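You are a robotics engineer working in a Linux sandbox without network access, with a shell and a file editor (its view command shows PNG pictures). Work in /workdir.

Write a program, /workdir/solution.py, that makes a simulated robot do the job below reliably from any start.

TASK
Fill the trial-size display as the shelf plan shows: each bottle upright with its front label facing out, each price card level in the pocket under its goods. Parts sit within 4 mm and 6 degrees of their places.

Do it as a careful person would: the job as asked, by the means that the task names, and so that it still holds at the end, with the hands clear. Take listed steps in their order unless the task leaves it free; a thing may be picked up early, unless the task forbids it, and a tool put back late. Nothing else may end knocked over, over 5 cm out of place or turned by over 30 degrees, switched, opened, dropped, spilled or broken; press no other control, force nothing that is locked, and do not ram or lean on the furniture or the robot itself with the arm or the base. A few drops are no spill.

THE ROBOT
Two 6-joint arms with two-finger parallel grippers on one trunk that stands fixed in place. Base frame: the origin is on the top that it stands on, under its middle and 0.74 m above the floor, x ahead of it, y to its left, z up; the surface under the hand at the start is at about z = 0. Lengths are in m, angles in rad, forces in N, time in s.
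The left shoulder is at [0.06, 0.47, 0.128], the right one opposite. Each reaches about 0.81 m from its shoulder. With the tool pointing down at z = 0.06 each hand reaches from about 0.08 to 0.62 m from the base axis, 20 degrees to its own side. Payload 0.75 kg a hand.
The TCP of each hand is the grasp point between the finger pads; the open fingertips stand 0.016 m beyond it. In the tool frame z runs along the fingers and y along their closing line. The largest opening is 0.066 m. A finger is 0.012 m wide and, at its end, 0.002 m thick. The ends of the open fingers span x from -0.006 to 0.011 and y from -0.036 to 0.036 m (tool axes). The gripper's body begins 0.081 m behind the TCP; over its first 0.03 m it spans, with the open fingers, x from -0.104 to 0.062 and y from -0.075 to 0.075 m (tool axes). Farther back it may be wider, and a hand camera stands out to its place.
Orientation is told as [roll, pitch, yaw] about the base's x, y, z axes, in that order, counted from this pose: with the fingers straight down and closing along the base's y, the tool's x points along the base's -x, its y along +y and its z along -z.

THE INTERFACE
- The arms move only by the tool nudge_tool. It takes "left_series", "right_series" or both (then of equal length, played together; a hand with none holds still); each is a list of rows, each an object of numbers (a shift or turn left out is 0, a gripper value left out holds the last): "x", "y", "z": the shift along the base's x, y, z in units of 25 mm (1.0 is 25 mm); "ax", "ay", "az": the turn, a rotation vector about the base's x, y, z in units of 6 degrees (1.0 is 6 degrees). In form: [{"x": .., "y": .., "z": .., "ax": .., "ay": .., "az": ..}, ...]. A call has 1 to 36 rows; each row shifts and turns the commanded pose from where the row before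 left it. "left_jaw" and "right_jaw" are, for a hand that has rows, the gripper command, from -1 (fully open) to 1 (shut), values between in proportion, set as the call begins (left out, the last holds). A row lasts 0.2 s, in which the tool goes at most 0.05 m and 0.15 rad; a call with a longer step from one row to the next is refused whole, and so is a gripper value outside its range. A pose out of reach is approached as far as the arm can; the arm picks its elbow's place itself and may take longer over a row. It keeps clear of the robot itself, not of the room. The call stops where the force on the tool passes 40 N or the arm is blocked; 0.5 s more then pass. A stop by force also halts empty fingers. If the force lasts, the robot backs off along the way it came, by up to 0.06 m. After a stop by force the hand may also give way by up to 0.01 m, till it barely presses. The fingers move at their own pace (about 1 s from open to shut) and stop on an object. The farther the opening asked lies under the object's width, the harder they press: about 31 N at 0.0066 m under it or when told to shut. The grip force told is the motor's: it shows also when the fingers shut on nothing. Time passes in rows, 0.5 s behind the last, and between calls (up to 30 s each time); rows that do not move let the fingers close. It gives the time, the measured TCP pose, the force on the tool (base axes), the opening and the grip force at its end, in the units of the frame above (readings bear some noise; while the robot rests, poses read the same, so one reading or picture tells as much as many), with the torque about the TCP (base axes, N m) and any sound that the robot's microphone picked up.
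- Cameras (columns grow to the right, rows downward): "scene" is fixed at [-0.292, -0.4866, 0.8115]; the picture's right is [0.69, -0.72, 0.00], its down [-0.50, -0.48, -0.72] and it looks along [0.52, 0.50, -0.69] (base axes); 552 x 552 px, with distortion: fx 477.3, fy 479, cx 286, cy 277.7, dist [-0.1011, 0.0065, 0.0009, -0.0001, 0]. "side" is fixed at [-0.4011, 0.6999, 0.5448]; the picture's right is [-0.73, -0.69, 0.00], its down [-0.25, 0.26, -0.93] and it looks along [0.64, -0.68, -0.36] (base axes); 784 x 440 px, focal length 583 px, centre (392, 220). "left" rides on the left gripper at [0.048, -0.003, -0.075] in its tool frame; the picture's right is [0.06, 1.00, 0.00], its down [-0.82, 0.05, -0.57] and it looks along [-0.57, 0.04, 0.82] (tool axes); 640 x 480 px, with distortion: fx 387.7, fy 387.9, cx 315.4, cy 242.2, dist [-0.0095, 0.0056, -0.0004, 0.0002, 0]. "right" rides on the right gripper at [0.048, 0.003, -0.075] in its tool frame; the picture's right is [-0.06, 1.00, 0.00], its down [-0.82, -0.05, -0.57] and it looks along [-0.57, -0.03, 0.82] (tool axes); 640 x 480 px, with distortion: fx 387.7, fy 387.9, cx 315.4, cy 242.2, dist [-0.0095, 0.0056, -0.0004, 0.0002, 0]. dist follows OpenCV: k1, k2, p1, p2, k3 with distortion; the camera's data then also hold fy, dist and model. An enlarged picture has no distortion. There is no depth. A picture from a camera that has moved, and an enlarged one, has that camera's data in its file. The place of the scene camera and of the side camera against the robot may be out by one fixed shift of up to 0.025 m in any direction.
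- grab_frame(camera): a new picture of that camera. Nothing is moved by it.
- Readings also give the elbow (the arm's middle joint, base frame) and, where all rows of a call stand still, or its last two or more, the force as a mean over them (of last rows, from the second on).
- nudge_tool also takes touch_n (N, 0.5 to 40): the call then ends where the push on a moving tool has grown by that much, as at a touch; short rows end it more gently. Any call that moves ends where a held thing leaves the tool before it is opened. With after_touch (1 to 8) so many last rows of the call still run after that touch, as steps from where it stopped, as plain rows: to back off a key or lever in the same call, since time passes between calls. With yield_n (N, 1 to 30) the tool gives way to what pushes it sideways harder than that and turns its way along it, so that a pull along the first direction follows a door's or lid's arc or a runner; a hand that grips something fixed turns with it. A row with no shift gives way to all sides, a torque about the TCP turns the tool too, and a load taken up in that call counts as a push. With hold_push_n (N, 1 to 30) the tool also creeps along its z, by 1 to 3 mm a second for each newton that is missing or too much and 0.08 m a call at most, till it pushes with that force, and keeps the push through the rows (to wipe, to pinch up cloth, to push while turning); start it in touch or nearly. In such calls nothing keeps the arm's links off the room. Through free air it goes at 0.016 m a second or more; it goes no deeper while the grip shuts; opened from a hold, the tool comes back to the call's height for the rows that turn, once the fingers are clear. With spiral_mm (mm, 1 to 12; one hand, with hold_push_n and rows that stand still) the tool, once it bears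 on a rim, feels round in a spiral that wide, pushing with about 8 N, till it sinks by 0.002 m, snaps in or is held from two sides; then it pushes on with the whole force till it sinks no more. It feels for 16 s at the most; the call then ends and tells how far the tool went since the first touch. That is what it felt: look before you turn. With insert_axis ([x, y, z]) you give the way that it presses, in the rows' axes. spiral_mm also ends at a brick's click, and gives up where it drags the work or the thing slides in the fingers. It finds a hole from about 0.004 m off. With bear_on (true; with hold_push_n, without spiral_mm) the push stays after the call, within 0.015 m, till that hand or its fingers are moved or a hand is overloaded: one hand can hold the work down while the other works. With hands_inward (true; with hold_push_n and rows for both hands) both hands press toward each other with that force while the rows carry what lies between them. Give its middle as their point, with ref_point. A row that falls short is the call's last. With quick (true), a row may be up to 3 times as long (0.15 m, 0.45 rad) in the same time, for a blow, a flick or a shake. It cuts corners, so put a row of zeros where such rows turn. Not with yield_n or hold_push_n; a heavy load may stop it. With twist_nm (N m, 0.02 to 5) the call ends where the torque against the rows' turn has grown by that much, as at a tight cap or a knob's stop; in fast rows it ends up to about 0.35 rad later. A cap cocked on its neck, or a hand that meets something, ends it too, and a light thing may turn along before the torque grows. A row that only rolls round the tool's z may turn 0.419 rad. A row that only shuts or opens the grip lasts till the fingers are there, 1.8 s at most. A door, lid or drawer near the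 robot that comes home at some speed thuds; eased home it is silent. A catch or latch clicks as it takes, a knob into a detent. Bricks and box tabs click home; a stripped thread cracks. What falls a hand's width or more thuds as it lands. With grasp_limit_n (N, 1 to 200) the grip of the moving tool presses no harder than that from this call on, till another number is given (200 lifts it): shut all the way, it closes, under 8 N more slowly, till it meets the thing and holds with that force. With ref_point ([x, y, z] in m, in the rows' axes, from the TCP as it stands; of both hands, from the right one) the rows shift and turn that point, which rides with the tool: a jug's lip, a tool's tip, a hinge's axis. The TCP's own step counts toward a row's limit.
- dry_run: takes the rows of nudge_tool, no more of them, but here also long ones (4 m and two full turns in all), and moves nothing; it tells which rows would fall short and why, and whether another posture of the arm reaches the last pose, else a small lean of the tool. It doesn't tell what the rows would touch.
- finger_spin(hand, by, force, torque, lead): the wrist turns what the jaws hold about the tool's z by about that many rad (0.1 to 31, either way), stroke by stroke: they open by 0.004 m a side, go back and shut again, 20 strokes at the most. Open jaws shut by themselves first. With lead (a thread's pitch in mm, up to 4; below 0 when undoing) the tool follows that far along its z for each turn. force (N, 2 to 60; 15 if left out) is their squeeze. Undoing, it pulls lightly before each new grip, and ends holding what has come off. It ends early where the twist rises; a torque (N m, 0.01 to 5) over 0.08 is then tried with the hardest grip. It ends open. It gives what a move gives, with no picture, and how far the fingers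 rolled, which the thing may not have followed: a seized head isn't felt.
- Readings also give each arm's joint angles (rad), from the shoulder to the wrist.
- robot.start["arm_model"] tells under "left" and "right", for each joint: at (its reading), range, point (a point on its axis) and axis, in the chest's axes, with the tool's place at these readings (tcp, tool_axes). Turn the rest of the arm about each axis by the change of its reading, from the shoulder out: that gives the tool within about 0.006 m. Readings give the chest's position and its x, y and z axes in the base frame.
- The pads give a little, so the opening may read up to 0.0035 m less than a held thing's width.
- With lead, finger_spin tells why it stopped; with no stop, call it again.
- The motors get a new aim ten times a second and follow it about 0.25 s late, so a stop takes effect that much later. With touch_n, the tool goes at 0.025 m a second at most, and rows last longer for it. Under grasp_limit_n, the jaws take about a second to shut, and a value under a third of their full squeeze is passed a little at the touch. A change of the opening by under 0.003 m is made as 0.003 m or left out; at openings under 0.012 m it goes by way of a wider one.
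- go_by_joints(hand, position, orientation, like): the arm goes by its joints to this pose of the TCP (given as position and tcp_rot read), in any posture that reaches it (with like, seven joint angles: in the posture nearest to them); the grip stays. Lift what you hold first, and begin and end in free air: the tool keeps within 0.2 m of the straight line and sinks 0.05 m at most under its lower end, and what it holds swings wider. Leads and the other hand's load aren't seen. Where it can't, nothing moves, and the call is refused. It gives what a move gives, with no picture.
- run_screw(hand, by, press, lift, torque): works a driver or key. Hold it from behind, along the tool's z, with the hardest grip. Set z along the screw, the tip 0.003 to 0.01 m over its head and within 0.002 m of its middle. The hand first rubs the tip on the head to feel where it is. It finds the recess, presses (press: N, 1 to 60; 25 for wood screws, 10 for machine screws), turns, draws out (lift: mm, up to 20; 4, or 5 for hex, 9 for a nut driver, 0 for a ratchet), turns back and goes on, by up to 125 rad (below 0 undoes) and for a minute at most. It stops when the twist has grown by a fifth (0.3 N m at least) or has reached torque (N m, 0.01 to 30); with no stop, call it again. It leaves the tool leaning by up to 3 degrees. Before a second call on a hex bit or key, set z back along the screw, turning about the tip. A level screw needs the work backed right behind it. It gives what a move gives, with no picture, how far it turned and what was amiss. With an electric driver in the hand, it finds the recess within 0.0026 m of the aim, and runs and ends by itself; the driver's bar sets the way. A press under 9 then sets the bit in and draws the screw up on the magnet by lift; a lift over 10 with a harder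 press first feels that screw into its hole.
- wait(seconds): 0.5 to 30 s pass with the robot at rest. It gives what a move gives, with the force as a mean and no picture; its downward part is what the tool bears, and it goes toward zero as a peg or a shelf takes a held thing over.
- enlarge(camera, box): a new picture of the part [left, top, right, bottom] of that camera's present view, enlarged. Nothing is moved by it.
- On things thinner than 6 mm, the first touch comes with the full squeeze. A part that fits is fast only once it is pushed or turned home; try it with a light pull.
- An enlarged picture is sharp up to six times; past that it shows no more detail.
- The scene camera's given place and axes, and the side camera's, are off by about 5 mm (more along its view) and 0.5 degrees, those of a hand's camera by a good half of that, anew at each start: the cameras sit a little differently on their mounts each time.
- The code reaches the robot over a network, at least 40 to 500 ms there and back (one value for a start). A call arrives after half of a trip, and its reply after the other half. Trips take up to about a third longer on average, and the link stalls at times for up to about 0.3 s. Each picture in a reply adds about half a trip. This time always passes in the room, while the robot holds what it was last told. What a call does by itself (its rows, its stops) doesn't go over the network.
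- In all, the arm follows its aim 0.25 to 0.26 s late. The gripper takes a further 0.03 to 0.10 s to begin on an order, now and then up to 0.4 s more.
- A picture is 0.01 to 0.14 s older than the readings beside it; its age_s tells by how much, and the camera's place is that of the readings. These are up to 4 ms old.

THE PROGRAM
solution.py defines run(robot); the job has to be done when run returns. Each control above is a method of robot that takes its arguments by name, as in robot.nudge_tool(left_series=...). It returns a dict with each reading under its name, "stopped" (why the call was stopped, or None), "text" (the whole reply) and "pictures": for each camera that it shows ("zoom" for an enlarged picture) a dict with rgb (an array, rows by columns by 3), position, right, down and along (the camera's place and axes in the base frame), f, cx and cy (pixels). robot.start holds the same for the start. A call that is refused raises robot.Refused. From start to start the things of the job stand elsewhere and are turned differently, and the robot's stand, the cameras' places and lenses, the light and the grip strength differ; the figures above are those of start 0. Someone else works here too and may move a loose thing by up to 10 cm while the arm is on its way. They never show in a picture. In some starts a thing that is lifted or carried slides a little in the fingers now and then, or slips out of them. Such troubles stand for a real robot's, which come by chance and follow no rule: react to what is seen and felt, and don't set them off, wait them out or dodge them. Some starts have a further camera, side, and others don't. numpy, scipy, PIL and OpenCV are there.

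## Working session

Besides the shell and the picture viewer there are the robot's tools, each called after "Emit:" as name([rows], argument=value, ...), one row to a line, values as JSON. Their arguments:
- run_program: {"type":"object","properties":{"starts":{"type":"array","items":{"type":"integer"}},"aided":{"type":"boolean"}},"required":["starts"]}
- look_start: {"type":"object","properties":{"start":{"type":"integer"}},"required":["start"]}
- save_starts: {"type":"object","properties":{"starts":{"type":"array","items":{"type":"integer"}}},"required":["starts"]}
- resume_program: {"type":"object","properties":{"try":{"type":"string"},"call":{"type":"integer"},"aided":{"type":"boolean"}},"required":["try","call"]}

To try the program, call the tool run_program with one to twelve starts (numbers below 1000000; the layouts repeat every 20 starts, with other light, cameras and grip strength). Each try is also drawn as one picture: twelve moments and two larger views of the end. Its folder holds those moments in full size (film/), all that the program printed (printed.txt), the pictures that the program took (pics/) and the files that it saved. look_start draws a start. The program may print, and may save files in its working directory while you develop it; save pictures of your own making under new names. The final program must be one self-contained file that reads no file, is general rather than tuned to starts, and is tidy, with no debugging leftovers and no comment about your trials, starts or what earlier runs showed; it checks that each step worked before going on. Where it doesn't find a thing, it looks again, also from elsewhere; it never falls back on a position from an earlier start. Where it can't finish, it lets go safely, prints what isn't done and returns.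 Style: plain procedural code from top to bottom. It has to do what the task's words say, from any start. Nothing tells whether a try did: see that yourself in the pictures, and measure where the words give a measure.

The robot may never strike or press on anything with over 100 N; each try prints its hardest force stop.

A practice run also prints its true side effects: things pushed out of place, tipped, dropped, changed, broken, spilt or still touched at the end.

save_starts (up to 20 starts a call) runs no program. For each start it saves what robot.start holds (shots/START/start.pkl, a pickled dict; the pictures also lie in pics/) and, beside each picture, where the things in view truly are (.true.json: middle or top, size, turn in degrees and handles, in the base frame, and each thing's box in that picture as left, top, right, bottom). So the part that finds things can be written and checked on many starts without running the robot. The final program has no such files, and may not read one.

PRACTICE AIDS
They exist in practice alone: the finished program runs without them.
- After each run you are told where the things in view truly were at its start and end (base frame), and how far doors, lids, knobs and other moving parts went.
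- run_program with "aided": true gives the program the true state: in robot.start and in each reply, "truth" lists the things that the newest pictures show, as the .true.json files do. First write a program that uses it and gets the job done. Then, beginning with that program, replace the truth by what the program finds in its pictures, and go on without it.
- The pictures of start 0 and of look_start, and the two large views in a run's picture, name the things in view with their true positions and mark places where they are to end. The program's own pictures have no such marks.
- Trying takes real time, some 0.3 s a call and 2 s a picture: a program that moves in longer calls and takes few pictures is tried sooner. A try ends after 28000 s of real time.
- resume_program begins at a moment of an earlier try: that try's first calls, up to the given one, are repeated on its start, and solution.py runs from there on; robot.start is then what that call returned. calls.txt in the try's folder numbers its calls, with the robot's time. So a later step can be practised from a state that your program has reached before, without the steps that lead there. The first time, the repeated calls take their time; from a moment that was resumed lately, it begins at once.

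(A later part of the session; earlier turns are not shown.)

```bash
cd /workdir; cat src/c_arms.py src/e_motion.py
```

```text
# ---------------------------------------------------------------- the arms

SHOULDERS = {'left': np.array([.06, .47, .128]), 'right': np.array([.06, -.47, .128])}
UPPER_ARM, FOREARM, HAND = np.array([.06, 0, .3]), .3, .2
JOINT_RANGES = np.array([(-2.9, 2.9), (-1.7, 1.15), (.4, 2.95), (-2.7, 2.7), (.35, 2.1), (-2.85, 2.85)])
FLANGE = np.array([[0, 0, 1.], [0, 1, 0], [-1, 0, 0]])
OPEN = .066
# A finger and its root, each by two cross-sections in mm: z, extent in x, and extent outward from the pad.
FINGER_PIECES = [[(17, (-2.5, 10.5), (-.7, 3.5)), (-50, (-15, 27.5), (-.7, 21))], [(-49, (-15, 29), (0, 32)), (-72, (-15, 31), (0, 32))]]
ROW_UNITS = np.r_[[25 * MM] * 3, [6 * DEG] * 3]
FRICTION = np.array([1.5, 11, 5, 1.5, 2, 1.5]) * 1e-3
USUAL_SAG = np.array([0, -8, -10, 0, 0, 0]) * 1e-3
LEVERS = np.array([.45, .45, .4, .2, .25, .12])
MARGIN = 22 * MM
# Where the left hand looks the top over from: x, y from the display's middle, z, azimuth and pitch.
# The right hand does the mirror image.
LOOKOUTS = [(.16, .16, .35, -.2, -.15), (.4, .4, .34, -1.75, .1)]
INNERMOST = .16
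# What is calibrated for each arm, by its likely size: the joints' offsets, the place of the arm's foot,
# and the camera's pose on the hand.
LIKELY_ERRORS = np.r_[[.04] * 6, [.015, .015, .002], [.5 * MM] * 3, [.3 * DEG] * 3]


def elbow_and_wrist(name, q):
    upper = about(2, q[..., 0]) @ about(1, q[..., 1])
    fore = upper @ about(1, q[..., 2] - np.pi / 2)
    elbow = SHOULDERS[name] + upper @ UPPER_ARM
    return elbow, elbow + FOREARM * fore[..., 0], fore


def tool_for(name, q):
    _, wrist, fore = elbow_and_wrist(name, q)
    axes = fore @ about(0, q[..., 3]) @ about(1, q[..., 4]) @ about(0, q[..., 5]) @ FLANGE
    return pose(wrist + HAND * axes[..., 2], axes)


def joints_for(name, T):
    x, y, z = np.moveaxis(T[..., :3, 3] - HAND * T[..., :3, 2] - SHOULDERS[name], -1, 0)
    upper, bend, span = length(UPPER_ARM), np.arctan2(UPPER_ARM[0], UPPER_ARM[2]), np.sqrt(x * x + y * y + z * z)
    waist = np.arctan2(y, x)
    shoulder = np.arctan2(np.hypot(x, y), z) - bend - np.arccos(np.clip((upper ** 2 + span ** 2 - FOREARM ** 2) / (2 * upper * span), -1, 1))
    elbow = np.pi + bend - np.arccos(np.clip((upper ** 2 + FOREARM ** 2 - span ** 2) / (2 * upper * FOREARM), -1, 1))
    M = about(1, np.pi / 2 - shoulder - elbow) @ about(2, -waist) @ T[..., :3, :3] @ FLANGE.T
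    return np.stack([waist, shoulder, elbow, np.arctan2(M[..., 1, 0], -M[..., 2, 0]),
                     np.arccos(np.clip(M[..., 0, 0], -1, 1)), np.arctan2(M[..., 0, 1], M[..., 0, 2])], -1)


def true_tool(arm, q, errors=None):
    errors = arm.errors if errors is None else errors
    return arm.fix @ pose(errors[..., 6:9]) @ tool_for(arm.name, q + errors[..., :6])


def true_camera(arm, q, errors=None):
    errors = arm.errors if errors is None else errors
    return true_tool(arm, q, errors) @ nudged(arm.mount, errors[..., 9:])


def readings_for(arm, T):
    """The joint readings at which the tool truly has the pose T."""
    return joints_for(arm.name, inverse(arm.fix @ pose(arm.errors[6:9])) @ T) - arm.errors[:6]


def read_tool(reply, name):
    return pose(reply[name + '_position'], Rotation.from_euler('xyz', reply[name + '_tcp_rot']).as_matrix() @ FINGERS_DOWN)


def make_arm(start, name):
    T, gap = read_tool(start, name), start[name + '_finger_gap']
    q = joints_for(name, T)
    aim = tool_for(name, q + USUAL_SAG)
    if length(start[name + '_tcp_rot']) < .04:
        aim[:3, :3] = FINGERS_DOWN
    return Record(name=name, side=1 if name == 'left' else -1, q=q, aim=aim, gap=gap, sag=USUAL_SAG, held=None,
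                  mount=inverse(T) @ make_view(start['pictures'][name]).T, errors=np.zeros(len(LIKELY_ERRORS)), fix=pose(), sightings=[])


def take_bearings(arm, view):
    """Correct the arm's model, until it travels on, so that its camera is where this view was found to be."""
    arm.fix = view.T @ inverse(true_camera(arm, view.q)) @ arm.fix


def calibrate(arm):
    """Fit the arm's errors to all the camera poses that were measured against the display so far."""
    readings, seen, covariances = map(np.array, zip(*arm.sightings))
    arm.fix = pose()
    trials = np.vstack([0 * LIKELY_ERRORS, np.diag(LIKELY_ERRORS) / 100])
    weights = np.linalg.inv(covariances + spread(1, 1, .25, .25))
    for _ in range(4):
        told = true_camera(arm, np.repeat(readings, len(trials), 0), np.tile(arm.errors + trials, (len(seen), 1)))
        misses = offset(np.repeat(seen, len(trials), 0), told).reshape(len(seen), -1, 6)
        J, miss = (misses[:, :1] - misses[:, 1:]) * 100, misses[:, 0]
        pulls = J @ weights / (1 + np.einsum('ki,kij,kj->k', miss, weights, miss) / 40)[:, None, None]
        H = np.einsum('kai,kbi->ab', pulls, J) + np.eye(len(LIKELY_ERRORS))
        arm.errors = arm.errors + LIKELY_ERRORS * np.linalg.solve(H, np.einsum('kai,ki->a', pulls, miss) - arm.errors / LIKELY_ERRORS)




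# ---------------------------------------------------------------- keeping clear

def chain(start, end, radii):
    """Balls of these radii (mm), evenly spread from start to end."""
    points = np.moveaxis(np.linspace(start, end, len(radii)), 0, -2)
    return np.concatenate([points, np.broadcast_to(np.array(radii)[:, None] * MM, points.shape[:-1] + (1,))], -1)


def moved_balls(T, balls):
    points = apply(T, balls[:, :3])
    return np.concatenate([points, np.broadcast_to(balls[:, 3:], points.shape[:-1] + (1,))], -1)


HAND_BALLS = np.vstack([balls_at(grid([-4, 19], np.linspace(-58, 58, 6), [-97]), 20),
                        balls_at([(-80, 0, -108), (-45, 0, -110), (50, 0, -84), (0, 0, -140)], [34, 28, 16, 38])])
ROBOT_BALLS = np.vstack([chain((0, 0, .02), (-.005, 0, .08), [58, 45]), chain((-.015, 0, .13), (-.14, 0, .63), [30] * 12),
                         *[chain(shoulder * [1, 1, -.2], shoulder, [115, 70, 60]) for shoulder in SHOULDERS.values()]])


def hand_balls(gap):
    fingers = [(x, side * (gap / 2 / MM + y), z, radius) for side in (-1, 1)
               for x, y, z, radius in ((4, 1.5, 11, 5.5), (5, 2.5, 1, 8), (5, 4, -14, 11), (6, 7, -34, 15), (7, 11, -60, 20))]
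    return np.vstack([np.array(fingers) * MM, HAND_BALLS])


def arm_balls(arm, q, gap):
    elbow, wrist, _ = elbow_and_wrist(arm.name, q + arm.errors[:6])
    links = chain(wrist + arm.errors[6:9], elbow + arm.errors[6:9], [48, 45, 38, 32, 35, 45, 68])
    return np.concatenate([moved_balls(true_tool(arm, q), hand_balls(gap)), links], -2)


def robot_balls(arms):
    balls = [ROBOT_BALLS]
    for arm in arms:
        shoulder, q = SHOULDERS[arm.name] + arm.errors[6:9], arm.q + arm.errors[:6]
        corner = shoulder + about(2, q[0]) @ about(1, q[1]) @ (UPPER_ARM * UP)
        balls += [arm_balls(arm, arm.q, arm.gap), chain(shoulder, corner, [40, 38, 36, 36, 36, 36, 40, 50])]
    return np.vstack(balls)


def room_around(balls, boxes, others):
    """For each set of balls, its least distance from the top, from the boxes and from the other balls."""
    frames, corners = boxes
    flat = balls.reshape(-1, 4).astype(np.float32)
    nearest = flat[:, 2].copy()
    for frame, (low, high) in zip(frames.astype(np.float32), corners.astype(np.float32)):
        local = frame[:3, :3] @ flat[:, :3].T + frame[:3, 3:]
        outside = np.maximum(np.maximum(low[:, None] - local, local - high[:, None]), 0)
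        nearest = np.minimum(nearest, np.sqrt((outside * outside).sum(0)))
    others = others.astype(np.float32)
    for first in range(0, len(flat), 10000):
        part = slice(first, first + 10000)
        squares = (flat[part, :3] ** 2).sum(1)[:, None] - 2 * flat[part, :3] @ others[:, :3].T + (others[:, :3] ** 2).sum(1)
        nearest[part] = np.minimum(nearest[part], (np.sqrt(abs(squares)) - others[:, 3]).min(1))
    return (nearest - flat[:, 3]).reshape(balls.shape[:-1]).min(-1)


def solids(world, but=None):
    return [thing for thing in world.fixtures + world.parts if thing is not but]


def obstacles(world, but=None):
    return box_set(solids(world, but) + world.no_go)


def clearance(world, arm, q):
    """How much room the arm and what it holds would have at each of these joint readings."""
    balls = arm_balls(arm, q, arm.gap)
    if arm.held:
        balls = np.concatenate([balls, moved_balls(true_tool(arm, q) @ arm.grip, arm.held.model.balls)], -2)
    return room_around(balls, obstacles(world, arm.held), robot_balls([other_arm(world, arm)]))


def other_arm(world, arm):
    return world.arms[world.arms[0] is arm]


def play(q):
    """How far the joints are from the ends of their ranges."""
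    return np.minimum(q - JOINT_RANGES[:, 0], JOINT_RANGES[:, 1] - q).min(-1)


def joint_line(start, end):
    return np.linspace(start, end, int(length((end - start) * LEVERS) / .012) + 3)


def toll(room):
    """How many times its length a way counts where it leaves this much room."""
    return 1 + (1.3 * MARGIN / np.maximum(room, 2 * MM)) ** 3


def waypoints(arm, ends, count):
    """Joint readings, scattered over the space between and round these two, through which a way might lead."""
    tools = true_tool(arm, ends)
    low, high = tools[:, :3, 3].min(0) - (.22, .12, .03), tools[:, :3, 3].max(0) + (.08, .12, .2)
    between = true_tool(arm, ends[0] + rng.random((count, 1)) * (ends[1] - ends[0]))
    between[:, :3, 3] = rng.uniform(low, high, (count, 3))
    close = [nudged(tool, rng.normal(size=(count // 12, 6)) * [.025, .025, .025, .06, .06, .1] + [0, 0, .04, 0, 0, 0]) for tool in tools]
    above = [raised(tool, np.arange(.02, .2, .02)) for tool in tools]
    q = readings_for(arm, np.vstack([nudged(between, rng.normal(size=(count, 6)) * [0, 0, 0, .2, .2, .25]), *close, *above]))
    return q[play(q) > 0]


def cheapest_way(nodes, pairs, guesses, cost, hop):
    """The cheapest way from the first node to the second over these pairs, whose guessed costs are checked as needed."""
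    costs, checked = dict(zip(map(tuple, np.sort(pairs)), guesses)), set()
    for _ in range(400):
        graph = csr_matrix((np.fromiter(costs.values(), float) + hop, np.transpose(list(costs))), (len(nodes),) * 2)
        distances, previous = dijkstra(graph, False, 1, return_predecessors=True)
        if distances[0] > 1e5:
            break
        way = [0]
        while way[-1] != 1:
            way.append(previous[way[-1]])
        fresh = {(min(pair), max(pair)) for pair in zip(way, way[1:])} - checked
        if not fresh:
            return nodes[way]
        costs.update({pair: cost(*nodes[list(pair)]) for pair in fresh})
        checked |= fresh
    return None


def route(world, arm, goal):
    """Joint readings that lead from where the arm is to goal, by a way that is short and roomy."""
    ends = np.array([arm.q, goal])
    room = clearance(world, arm, ends)
    if room[1] < -6 * MM or play(goal) < -.1:
        raise Trouble('the %s arm cannot get there' % arm.name)

    def least(q, margin, widening):
        return np.minimum((room - 2 * MM + widening * length((q[:, None] - ends) * LEVERS)).min(1), margin)

    def cost(start, end):
        q = joint_line(start, end)
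        gaps = clearance(world, arm, q)
        return length((end - start) * LEVERS) * toll(gaps).mean() + 1e6 * (gaps < least(q, 6 * MM, .05)).any()

    direct = joint_line(*ends)
    if (clearance(world, arm, direct) > least(direct, 2 * MARGIN, .3)).all():
        return [goal]
    for count in (2500, 6000, 12000):
        nodes = waypoints(arm, ends, count)
        gaps = clearance(world, arm, nodes)
        free = gaps > least(nodes, 6 * MM, .05)
        nodes, tolls = np.vstack([ends, nodes[free]]), toll(np.r_[room, gaps[free]])
        spans, neighbours = cKDTree(nodes * LEVERS).query(nodes * LEVERS, range(2, min(len(nodes), 16) + 1))
        pairs = np.column_stack([np.repeat(np.arange(len(nodes)), neighbours.shape[1]), neighbours.ravel()])
        way = cheapest_way(nodes, pairs, spans.ravel() * tolls[pairs].mean(1), cost, .005)
        if way is not None:
            way = np.vstack([ends, way[1:-1]])
            pairs = np.column_stack(np.triu_indices(len(way), 1))
            return cheapest_way(way, pairs, length((way[pairs[:, 0]] - way[pairs[:, 1]]) * LEVERS), cost, .08)[1:]
    raise Trouble('no free way for the %s arm' % arm.name)


# ---------------------------------------------------------------- moving

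def take_readings(world, reply):
    for arm in world.arms:
        arm.q, arm.gap = joints_for(arm.name, read_tool(reply, arm.name)), reply[arm.name + '_finger_gap']
        if arm.held:
            arm.held.T = true_tool(arm, arm.q) @ arm.grip


def command(world, arm, rows, **options):
    reply = world.robot.nudge_tool(**{arm.name + '_series': rows}, **options)
    take_readings(world, reply)
    if reply['stopped'] or any('out of reach' in key for key in reply):
        arm.aim, arm.sag = read_tool(reply, arm.name), USUAL_SAG
        raise Trouble('the %s arm stopped: %s' % (arm.name, reply['stopped'] or 'out of reach'))


def drive(world, arm, path, speed):
    """Ease the arm along these closely spaced joint readings, leading each joint by its sag and its friction."""
    tools = tool_for(arm.name, path)
    steps = offset(tools[1:], tools[:-1])
    marks = np.r_[0, np.cumsum(np.maximum(length(steps[:, :3]) / .032, length(steps[:, 3:]) / .1))]
    order = np.arange(int(marks[-1] / speed) + 3)
    shares = np.cumsum(np.minimum(np.minimum(order + 1, len(order) - order), 3))
    q, slack, aims, rows = arm.q, 0, [], []
    for mark in shares / shares[-1] * marks[-1]:
        last, q = q, np.array([np.interp(mark, marks, joint) for joint in path.T])
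        slack = np.clip(slack + (q - last) / .002, -1, 1)
        aims.append(q + arm.sag + FRICTION * slack)
    for aim in tool_for(arm.name, np.array(aims + aims[-1:] * 3 + [q + arm.sag])):
        step, arm.aim = offset(aim, arm.aim), aim
        parts = int(max(length(step[:3]) / .048, length(step[3:]) / .14)) + 1
        rows += [dict(zip(('x', 'y', 'z', 'ax', 'ay', 'az'), map(float, step / parts / ROW_UNITS)))] * parts
    for first in range(0, len(rows), 36):
        command(world, arm, rows[first:first + 36])
    arm.sag = np.clip(arm.sag + (q - arm.q) * np.clip(marks[-1] / 3, .55, .9), -.09, .09)


def travel(world, arm, T):
    arm.fix = pose()
    for q in route(world, arm, readings_for(arm, T)):
        path = np.linspace(arm.q, q, 40)
        drive(world, arm, path, np.clip(clearance(world, arm, path).min() / .035, .3, .7 if arm.held else .9))


def glide(world, arm, T, speed=.25):
    """Move the tool in a straight line."""
    now = true_tool(arm, arm.q)
    path = readings_for(arm, nudged(now, np.outer(np.linspace(0, 1, 12), offset(T, now))))
    if play(path[-1]) < min(-.12, play(arm.q)):
        raise Trouble('out of the %s arm\'s reach' % arm.name)
    drive(world, arm, path, speed)


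def settle(world, arm, T, within=.8 * MM):
    """Bring the tool to this pose, and correct what the soft joints leave over; it does not push on against something."""
    misses, sags = [], []
    for _ in range(6):
        misses.append(offset(T, true_tool(arm, arm.q)) * [1, 1, 1, .1, .1, .1])
        sags.append(arm.sag)
        if max(length(misses[-1].reshape(2, 3))) < within:
            break
        if len(misses) > 2 and length(misses[-1]) > 2 * MM and length(misses[-1] - misses[-3]) < .7 * MM:
            arm.sag = sags[-3]
            break
        glide(world, arm, T)


def set_fingers(world, arm, gap):
    command(world, arm, [{}] * 3, **{arm.name + '_jaw': float(1 - 2 * gap / OPEN)})
```

```bash
cd /workdir; cat src/d_vision.py src/f_looking.py
```

```text
# ---------------------------------------------------------------- pictures

def project(view, points):
    local = (points - view.T[:3, 3]) @ view.T[:3, :3]
    return local[..., :2] / np.maximum(local[..., 2:], 1e-3) * view.focal + view.centre


def sample(image, pixels):
    pixels = pixels.astype(np.float32)
    return cv2.remap(image, pixels[..., 0], pixels[..., 1], cv2.INTER_LINEAR)


def make_view(picture):
    rgb = np.ascontiguousarray(picture['rgb'])
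    focal, centre = np.array([picture['f'], picture.get('fy', picture['f'])]), np.array([picture['cx'], picture['cy']])
    free = np.ones(rgb.shape[:2], np.uint8)
    if picture.get('dist') is not None:
        K = np.array([[focal[0], 0, centre[0]], [0, focal[1], centre[1]], [0, 0, 1]])
        rgb, free = [cv2.undistort(image, K, np.array(picture['dist'], float)) for image in (rgb, free)]
    axes = Rotation.from_matrix(np.array([picture['right'], picture['down'], picture['along']], float).T).as_matrix()
    roots = cv2.GaussianBlur(np.sqrt(rgb.astype(np.float32)), (0, 0), .7)
    return Record(rgb=rgb, focal=focal, centre=centre, T=pose(picture['position'], axes), balls=np.zeros((0, 4)),
                  free=cv2.erode(free, np.ones((7, 7), np.uint8), borderValue=0),
                  slopes=[cv2.Sobel(roots, -1, *order) / 8 for order in ((1, 0), (0, 1))])


def box_set(things):
    """All boxes of these things: the way into each box's frame, and its two corners."""
    frames = [inverse(thing.T) for thing in things for _ in thing.model.boxes]
    return np.reshape(frames, (-1, 4, 4)), np.reshape([box for thing in things for box in thing.model.boxes], (-1, 2, 3))


def behind_boxes(eye, points, boxes, grow=-.2 * MM):
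    frames, corners = boxes
    starts = apply(frames, points)
    rays = apply(frames, eye[None]) - starts + 1e-9
    a, b = (corners[:, :1] - grow - starts) / rays, (corners[:, 1:] + grow - starts) / rays
    enter, leave = np.minimum(a, b).max(-1), np.maximum(a, b).min(-1)
    return ((leave > np.maximum(enter, 0)) & (enter < 1)).any(0)


def in_sight(view, points, boxes):
    eye = view.T[:3, 3]
    pixels = np.clip(project(view, points), 0, np.array(view.free.shape[::-1]) - 1).astype(int)
    seen = (view.free[pixels[:, 1], pixels[:, 0]] > 0) & ((points - eye) @ view.T[:3, 2] > .03)
    rays, balls = points[seen] - eye, view.balls[:, :3] - eye
    depths = unit(rays) @ balls.T
    shaded = (length(balls) ** 2 - depths ** 2 < view.balls[:, 3] ** 2) & (depths > 0) & (depths < length(rays)[:, None])
    seen[seen] = ~shaded.any(1) & ~behind_boxes(eye, points[seen], boxes)
    return seen


def bottle_outline(model, eye):
    """The edge points of a bottle that show from eye, all in the bottle's own frame."""
    front = ((eye - model.middles) * model.normals).sum(-1)
    edges = [model.edges]
    for axis in (0, 1):
        onward = np.roll(front, -1, axis)
        ring, angle = np.nonzero(front * onward < 0)
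        share = (front / (front - onward + 1e-12))[ring, angle, None]
        normals = unit(model.normals[ring, angle] * (1 - share) + np.roll(model.normals, -1, axis)[ring, angle] * share)
        points = model.mesh[ring + 1, angle] if axis == 0 else (
            model.middles[ring, angle] * (1 - share) + np.roll(model.middles, -1, 1)[ring, angle] * share)
        along = unit(np.cross(normals, eye - points))
        real = ring < len(front) - 1 if axis == 0 else abs(normals[:, 2]) < .99
        cap = (points[:, 2] >= model.collar - 1e-5)
        edges += [edge_points(points[part], along[part], -normals[part], channel)
                  for part, channel in ((real & cap, 'any'), (real & ~cap, model.colour))]
    edges = np.vstack(edges)
    edges = edges[np.unique(np.round(edges[:, :3] / (2.5 * MM)) @ [1, 100, 10000], return_index=True)[1]]
    steps = edges[:, None, :3] + unit(eye - edges[:, :3])[:, None] * np.geomspace(2 * MM, .14, 22)[:, None]
    depth, width, shift, squareness = section_at(model.sections, steps[..., 2])
    level = (abs(steps[..., 0] / depth) ** squareness + abs((steps[..., 1] - shift) / width) ** squareness) ** (1 / squareness)
    return edges[~((level < .97) & (steps[..., 2] > 0) & (steps[..., 2] < model.sections[-1, 0])).any(1)]


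def edges_in_sight(thing, view, others):
    """The thing's edge points that this view should show, in the base frame."""
    model, eye = thing.model, apply(inverse(thing.T), view.T[None, :3, 3])[0]
    edges = bottle_outline(model, eye) if hasattr(model, 'mesh') else model.edges
    rays = unit(eye - edges[:, :3])
    keep = (length(edges[:, 12:15]) == 0) | ((edges[:, 12:15] * rays).sum(1) > .12)
    if edges[:, 15].any():
        own = box_set([Record(T=pose(), model=model)])
        beyond = edges[:, :3] + .4 * MM * edges[:, 6:9]
        beyond -= rays * np.clip(beyond[:, 2:] / np.maximum(rays[:, 2:], 1e-3), 0, 1)
        keep &= ~behind_boxes(eye, edges[:, :3], own) & ~((edges[:, 15] > 0) & behind_boxes(eye, beyond, own, 0))
    edges = edges[keep].copy()
    edges[:, :3] = apply(thing.T, edges[:, :3])
    edges[:, 3:9] = (edges[:, 3:9].reshape(-1, 3) @ thing.T[:3, :3].T).reshape(-1, 6)
    return edges[in_sight(view, edges[:, :3], box_set([other for other in others if other is not thing]))]


def across_edges(view, edges):
    """For each edge point its pixel, and the picture's directions along and across the edge."""
    pixels = project(view, edges[:, :3])
    along = unit(project(view, edges[:, :3] + MM * edges[:, 3:6]) - pixels)
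    across = along[:, ::-1] * [1, -1]
    side = ((project(view, edges[:, :3] + MM * edges[:, 6:9]) - pixels) * across).sum(1)
    return pixels, along, across * np.sign(side)[:, None]


def candidates(view, edges, width):
    """Where, across each edge point, the picture has an edge of the right kind, and how clear that is."""
    pixels, along, across = across_edges(view, edges)
    widths = np.maximum(width * view.focal[0] / ((edges[:, :3] - view.T[:3, 3]) @ view.T[:3, 2]), .9)
    reach = int(np.clip(4.4 * np.median(widths), 8, 50))
    steps = np.outer(np.maximum(3.3 * widths, 4), np.linspace(-1, 1, 2 * reach + 1))
    probes = pixels[:, None] + steps[..., None] * across[:, None]
    slope = sum(sample(view.slopes[k], probes + side * along[:, None]) * across[:, k, None, None]
                for k in (0, 1) for side in (-2, 0, 2)) / 3
    channel = edges[:, None, 9:12]
    slope = np.where(length(channel) > 0, np.maximum((slope * channel).sum(-1), 0), length(slope) * .6)
    before, here, after = slope[:, :-2], slope[:, 1:-1], slope[:, 2:]
    peak = (here > before) & (here >= after) & (sample(view.free, probes[:, 1:-1]) > 0)
    places = steps[:, 1:-1] + (steps[:, 1:2] - steps[:, :1]) * peak * (after - before) / (2 * (2 * here - before - after) + 1e-9)
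    clear = peak * here ** 2 / (here ** 2 + .3 ** 2) * (here / (slope.max(1, keepdims=True) + 1e-9)) ** .5
    best = np.argsort(-clear, 1)[:, :6]
    return Record(pixels=pixels, across=across, widths=widths[:, None], places=np.take_along_axis(places, best, 1),
                  clear=np.take_along_axis(clear, best, 1))


def fit(things, views, loose, widths, others):
    """Shift and turn the loose things and views until the things' edges meet those in the pictures.

    loose holds (item, expected pose, covariance); widths tells, round by round, how many mm an edge may be off.
    Each loose item gets its covariance, each thing its support in each view: (points in sight, points met).
    """
    slots = {id(item): slice(6 * k, 6 * k + 6) for k, (item, _, _) in enumerate(loose)}
    for width in widths:
        pairs = []
        for thing in things:
            thing.support = np.zeros((len(views), 2))
            for k, view in enumerate(views):
                edges = edges_in_sight(thing, view, others)
                if len(edges) > 5:
                    pairs.append((thing, k, apply(inverse(thing.T), edges[:, :3]), candidates(view, edges, width * MM)))
        for _ in range(6):
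            H, g = np.zeros((6 * len(loose),) * 2), np.zeros(6 * len(loose))
            for item, expected, covariance in loose:
                H[slots[id(item)], slots[id(item)]] = np.linalg.inv(covariance)
                g[slots[id(item)]] = np.linalg.solve(covariance, -offset(item.T, expected))
            for thing, k, local, found in pairs:
                view, points = views[k], apply(thing.T, local)
                pixels = project(view, points)
                misses = found.places - ((pixels - found.pixels) * found.across).sum(1, keepdims=True)
                likely = found.clear * np.exp(-.5 * (misses / found.widths) ** 2)
                weights = .3 * likely.sum(1) / (likely.sum(1) + .3) / found.widths[:, 0] ** 2
                pull = found.across * view.focal
                pull = np.column_stack([pull, -(found.across * (pixels - view.centre)).sum(1)]) @ view.T[:3, :3].T
                pull /= ((points - view.T[:3, 3]) @ view.T[:3, 2])[:, None]
                J = np.zeros((len(points), len(g)))
                for item, sign in ((thing, 1), (view, -1)):
                    if id(item) in slots:
                        J[:, slots[id(item)]] = sign * np.hstack([pull, np.cross(points - item.T[:3, 3], pull)])
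                H += J.T @ (J * weights[:, None])
                g += J.T @ (weights * (likely * misses).sum(1) / (likely.sum(1) + 1e-9))
                thing.support[k] = len(points), likely.max(1).sum()
            step = 1.3 * np.linalg.solve(H, g)
            for item, _, _ in loose:
                item.T = nudged(item.T, step[slots[id(item)]])
    for item, _, _ in loose:
        item.covariance = np.linalg.inv(H)[slots[id(item)], slots[id(item)]]


def quality(thing):
    """The share of the thing's edge points that the last fit found in the pictures."""
    return thing.support[:, 1].sum() / (thing.support[:, 0].sum() + 10)


def ramp(value, low, high):
    return np.clip((value - low) / (high - low), 0, 1)


def colour_maps(view):
    """For each of COLOURS, how well every other pixel of the picture suits it (-1 to 1): sharp, and smeared."""
    if not hasattr(view, 'maps'):
        roots = np.sqrt(cv2.pyrDown(view.rgb).astype(np.float32) + 2)
        free = view.free.copy()
        for ball in view.balls[view.balls[:, 2] > .2]:
            depth = (ball[:3] - view.T[:3, 3]) @ view.T[:3, 2]
            if depth > .08:
                cv2.circle(free, project(view, ball[:3]).astype(int), int(ball[3] * view.focal[0] / depth), 0, -1)
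        free = free[::2, ::2] > 0
        lowest = roots.min(-1)
        usable = view.free[::2, ::2] > 0
        roots /= np.median(roots[usable & (lowest >= np.percentile(lowest[usable], 65))], 0)
        light = roots.mean(-1)
        chroma = (roots @ np.array([2 / 2.45, -1 / 2.45 + 1j / 1.41, -1 / 2.45 - 1j / 1.41], np.complex64)) / light
        grey = ramp(abs(chroma), .17, .11)
        share = {'dark': grey * ramp(light, .7, .52), 'slate': grey * ramp(light, .82, .7), 'pale': grey * ramp(light, .62, .76)}
        for colour, hue, width, least in (('pink', -30, 14, .07), ('amber', 38, 8, .15), ('teal', -172, 12, .09),
                                          ('yellow', 66, 9, .18), ('green', 95, 25, .05), ('wood', 25, 12, .07), ('red', 8, 14, .15)):
            share[colour] = np.exp(-.5 * (np.angle(chroma * np.exp(-1j * hue * DEG), deg=True) / width) ** 2) * ramp(abs(chroma), least, 2 * least)
        sharp = np.array([share[c] - .5 if c == 'pale' else 1.3 * share[c] - .3 - .5 * share['pale'] for c in COLOURS], np.float32) * free
        smeared = np.array([cv2.GaussianBlur(layer, (0, 0), view.focal[0] / 110) for layer in sharp])
        view.maps = [sharp, np.maximum(smeared, sharp) * free]
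    return view.maps


def look_up(layers, which, points, view):
    """The values of half-size layers at points given in the camera's frame."""
    depth = np.maximum(points[..., 2], 1e-3)
    x, y = [np.clip((points[..., k] / depth * view.focal[k] + view.centre[k]) / 2 + .5, 0, layers.shape[2 - k] - 1).astype(int)
            for k in (0, 1)]
    return layers[which, y, x]


def colour_judge(spot_rows, views, screens=()):
    """A function that tells for poses how well the pictures have these spots' colours, where no screen hides them."""
    def judge(poses, rough):
        rows = spot_rows[::len(spot_rows) // 40 + 1] if len(poses) > 1000 else spot_rows
        total, count, middles = np.zeros(len(poses)), np.zeros(len(poses)), apply(poses, rows[:, :3].mean(0)[None])[:, 0]
        for view in views:
            local = (inverse(view.T) @ poses).astype(np.float32)
            points = apply(local, rows[:, :3].astype(np.float32))
            normals = rows[:, 3:6].astype(np.float32) @ np.swapaxes(local[:, :3, :3], 1, 2)
            values = look_up(colour_maps(view)[rough], rows[:, 6].astype(int), points, view)
            weights = ramp(-np.einsum('psk,psk->ps', points, normals) / (abs(points[..., 2]) + 1e-3), .1, .4) * (values != 0)
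            weights[behind_boxes(view.T[:3, 3], middles, box_set(screens))] = 0
            total, count = total + (values * weights).sum(1), count + weights.sum(1)
        return total / (count + .25 * len(rows))
    return judge


def edge_judge(thing, view):
    """A function that tells for poses near the thing's own how well its light and dark edges meet the picture's."""
    wide = Record(**{**vars(view), 'free': np.ones((3000, 3000), np.uint8), 'centre': view.centre + 1200})
    edges = edges_in_sight(thing, wide, [])[::3]
    across = across_edges(view, edges)[2]
    directions = np.round(np.arctan2(across[:, 1], across[:, 0]) / (np.pi / 8)).astype(int) % 16
    points = apply(inverse(thing.T), edges[:, :3]).astype(np.float32)
    gx, gy = [slope[..., :2].mean(-1) for slope in view.slopes]
    layers = []
    for angle in np.arange(16) * np.pi / 8:
        slope = np.maximum(gx * np.cos(angle) + gy * np.sin(angle) - 2 * abs(gy * np.cos(angle) - gx * np.sin(angle)), 0)
        layers.append(cv2.pyrDown((slope ** 2 / (slope ** 2 + .25 ** 2) * view.free).astype(np.float32)))
    blur = view.focal[0] / 390
    layers = [np.array([cv2.GaussianBlur(layer, (0, 0), width) - cv2.GaussianBlur(layer, (0, 0), 5 * blur) for layer in layers])
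              for width in (.7 * blur, 1.8 * blur)]
    return lambda poses, rough: look_up(layers[rough], directions, apply((inverse(view.T) @ poses).astype(np.float32), points), view).sum(1)


def climb(judge, poses, scatter):
    """Improve on these poses by ever smaller random steps; gives the best pose and its score."""
    for scale in (1, .8, .6, .4, .3, .2, .12):
        tries = poses[rng.integers(len(poses), size=260)]
        poses = np.vstack([poses, nudged(tries, rng.normal(size=(len(tries), 6)) * np.sqrt(np.diag(scatter)) * scale)])
        scores = judge(poses, scale > .5)
        poses = poses[np.argsort(-scores)[:8]]
    return poses[0], scores.max()


def search(judge, seeds, count, apart, scatter):
    """Climb from up to count of the best seeds that lie at least so far apart; gives (pose, score), best first."""
    scores = np.concatenate([judge(part, True) for part in np.array_split(seeds, len(seeds) // 4000 + 1)])
    seeds, found = seeds[np.argsort(-scores)[:1500]], []
    while len(seeds) and len(found) < count:
        middles = apply(seeds, .05 * UP[None])[:, 0]
        near = length(middles - middles[0]) < apart
        found.append(climb(judge, seeds[near][:12], scatter))
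        seeds = seeds[~near]
    return sorted(found, key=lambda item: -item[1])


def standing(x, y, yaw, z=(0,)):
    places = grid(x, y, z, yaw)
    return pose(places[:, :3], about(2, places[:, 3]))


def mask_fingers(view, arm):
    on_hand = Record(T=arm.mount, focal=view.focal, centre=view.centre)
    for side in (-1, 1):
        for piece in FINGER_PIECES:
            corners = np.array([(x, side * (arm.gap / 2 / MM + y), z) for z, xs, ys in piece for x in xs for y in ys]) * MM
            pixels = np.clip(project(on_hand, corners), -20000, 20000).astype(np.int32)
            cv2.fillConvexPoly(view.free, cv2.convexHull(pixels), 0)


def find_mount(arm, views):
    """Find how the camera truly sits on the hand, from the open fingers in its pictures."""
    brightest = np.max([view.rgb for view in views], 0)
    right, down, along = arm.mount[:3, :3].T
    view = make_view(dict(rgb=brightest, f=views[0].focal[0], fy=views[0].focal[1], cx=views[0].centre[0], cy=views[0].centre[1],
                          position=arm.mount[:3, 3], right=right, down=down, along=along))
    fingers = Record(model=fingers_model(), T=pose())
    fit([fingers], [view], [(view, arm.mount, spread(2, 2.5, .3, .3))], [4, 2.5, 1.5, .8, .4, .2], [])
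    if quality(fingers) > .4:
        arm.mount = view.T


def search_camera(view, display, others):
    """Find the camera's pose against the display when it is only roughly known; gives the fit's quality."""
    told, steps = view.T, np.arange(-.072, .073, .008)
    seeds = display.T @ standing(steps, steps, np.arange(-8, 9, 2) * DEG, np.arange(-.03, .031, .015))
    best = Record(score=-1)
    for found, _ in search(edge_judge(display, view), seeds, 6, .015, spread(5, 7, 2, 1.5)):
        view.T = guess = display.T @ inverse(found) @ told
        fit([display], [view], [(view, guess, spread(25, 25, 3, 3))], [3, 2, 1.3, .8], others)
        score = display.support[0, 1] / (display.support[0, 0] + 200)
        if score > best.score:
            best = Record(score=score, T=view.T, covariance=view.covariance)
    view.T, view.covariance = best.T, best.covariance
    return best.score




# ---------------------------------------------------------------- looking

LOCKED_ON = .42


def make_camera(picture, arm):
    view = make_view(picture)
    bend = picture['dist'][0] if picture.get('dist') is not None else 0
    return Record(T=view.T, focal=view.focal, centre=view.centre, free=view.free, bend=bend, arm=arm, sure=bool(arm),
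                  covariance=spread(2, 2, .4, .4) if arm else spread(25, 25, 1, 1))


def blank_view(world, name):
    """What this camera has in view, without a picture."""
    camera = world.cameras[name]
    arm = camera.arm
    view = Record(name=name, T=true_camera(arm, arm.q) if arm else camera.T, focal=camera.focal, centre=camera.centre,
                  free=camera.free.copy(), balls=robot_balls([each for each in world.arms if each is not arm]))
    if arm:
        mask_fingers(view, arm)
    return view


def take(world, name, middle=None, radius=0):
    """A new picture from this camera, enlarged to the ball round middle if that is given."""
    camera = world.cameras[name]
    size, arm, share = np.array(camera.free.shape[::-1]), camera.arm, 1
    if arm:
        take_readings(world, world.robot.wait(seconds=.5))
    blank = blank_view(world, name)
    if middle is not None:
        local = (middle - blank.T[:3, 3]) @ blank.T[:3, :3]
        flat = local[:2] / max(local[2], .01)
        share = max(2 * radius * camera.focal[0] / max(local[2], .01) / size.min(), 1 / 6)
    if share < .8:
        centre = flat * max(1 + camera.bend * flat @ flat, .8) * camera.focal + camera.centre
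        corner = np.clip(centre - share * size / 2, 0, size - share * size)
        reply = world.robot.enlarge(camera=name, box=[int(edge) for edge in np.r_[corner, corner + share * size]])
    else:
        reply = world.robot.grab_frame(camera=name)
    view = make_view(reply['pictures']['zoom' if share < .8 else name])
    if arm:
        view.q = arm.q
        mask_fingers(view, arm)
    view.name, view.T, view.balls, view.covariance = name, blank.T, blank.balls, camera.covariance
    return view


def vantage(world, arm, targets):
    """A tool pose from which this arm's camera has a good view of these points (rows of point and normal)."""
    points, normals, count = targets[:, :3], targets[:, 3:6], 4000
    eyes = rng.uniform((-.08, -.2, .13), (.55, .6, .42), (count, 3)) * [1, arm.side, 1]
    rays = points.mean(0) - eyes
    axes = pointing(np.arctan2(rays[:, 1], rays[:, 0]) + rng.normal(0, .08, count),
                    np.arccos(-unit(rays)[:, 2]) - rng.uniform(18, 45, count) * DEG)
    q = readings_for(arm, pose(eyes - axes @ arm.mount[:3, 3], axes))
    q = q[(play(q) > .08) & (length(rays) > .17)]
    q = q[clearance(world, arm, q) > MARGIN + 12 * MM]
    other = other_arm(world, arm)
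    q = q[room_around(arm_balls(arm, q, arm.gap), box_set([]), arm_balls(other, other.q, other.gap)) > 55 * MM]
    if not len(q):
        raise Trouble('the %s arm has nowhere to look from' % arm.name)
    cameras = true_camera(arm, q)
    rays = cameras[:, None, :3, 3] - points
    worth = np.clip((unit(rays) * normals).sum(-1), 0, .8) / np.sqrt(length(rays) + .1)
    view, boxes, best = blank_view(world, arm.name), box_set(solids(world)), (-1, 0)
    for k in np.argsort(-worth.sum(1))[:200]:
        view.T = cameras[k]
        lifted = points + 7 * MM * unit(rays[k])
        best = max(best, (worth[k] @ in_sight(view, lifted, boxes) / (1 + .1 * length((q[k] - arm.q) * LEVERS)), k))
    return true_tool(arm, q[best[1]])


def parking(arm):
    return pose((.14, arm.side * .5, .33), pointing(-1.1 * arm.side, .15))


def park(world, arm):
    if length(offset(true_tool(arm, arm.q), parking(arm))[:3]) > .04:
        travel(world, arm, parking(arm))


def learn(world, view):
    """Take a camera pose that was measured against the display into the calibration."""
    camera = world.cameras[view.name]
    if camera.arm:
        camera.arm.sightings.append((view.q, view.T, view.covariance))
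        calibrate(camera.arm)
    else:
        camera.T, camera.covariance, camera.sure = view.T, view.covariance + spread(.5, .5, .05, .05), True


def usable_cameras(world):
    return [name for name, camera in world.cameras.items() if camera.sure]


def retry_cameras(world):
    """Give the fixed cameras whose pose is not yet known another try at the display."""
    for name, camera in world.cameras.items():
        if not camera.sure:
            view = take(world, name, world.display.T[:3, 3], .25)
            if search_camera(view, world.display, solids(world)) > LOCKED_ON:
                learn(world, view)


def find_display(display, views):
    seeds = standing(np.arange(.15, .6, .02), np.arange(-.4, .4, .02), np.arange(-30, 31, 6) * DEG)
    display.T = search(colour_judge(display.model.spots, views), seeds, 3, .06, spread(12, 0, 0, 3))[0][0]


def survey(world):
    """Look the top over from above with every camera, find the display, and calibrate on it."""
    display = world.display
    for arm in world.arms:
        travel(world, arm, parking(arm))
    views = [take(world, name, np.array([.3, 0, .05]), .5) for name in world.cameras]
    find_display(display, views)
    for arm in world.arms:
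        for x, y, z, azimuth, pitch in LOOKOUTS:
            y = max(y + arm.side * display.T[1, 3], INNERMOST)
            travel(world, arm, pose((x, arm.side * y, z), pointing(arm.side * azimuth, pitch)))
            views.append(take(world, arm.name))
        park(world, arm)
        own = [view for view in views if view.name == arm.name]
        find_mount(arm, own)
        for view in own:
            view.T = true_camera(arm, view.q)
    find_display(display, views)
    guesses, weights = [], []
    for view in views:
        told = view.T
        view.sure = search_camera(view, display, []) > LOCKED_ON
        guesses.append(offset(told @ inverse(view.T) @ display.T, display.T))
        weights.append([1, 1, 1, 1, 1, 1 if world.cameras[view.name].arm else 30 / (1 + view.covariance[5, 5] / (.5 * DEG) ** 2)])
    for view, guess in zip(views, guesses):
        view.sure &= length((guess - np.median(guesses, 0))[:2]) < .07
    sure = [view.sure for view in views]
    if sum(sure) < 3:
        raise Trouble('the display is not to be found')
    rough = display.T
    display.T = nudged(rough, np.average(np.array(guesses)[sure], 0, np.array(weights)[sure]) * [1, 1, 0, 0, 0, 1])
    for view in compress(views, sure):
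        view.T = display.T @ inverse(rough) @ view.T
        learn(world, view)
        view.covariance = view.covariance + spread(.5, .5, .05, .05)
    retry_cameras(world)
    views = [view for view in views if world.cameras[view.name].sure]
    for view in views:
        if not view.sure:
            camera = world.cameras[view.name]
            view.T, view.covariance = (true_camera(camera.arm, view.q), 4 * camera.covariance) if camera.arm else (camera.T, camera.covariance)
    return views
```

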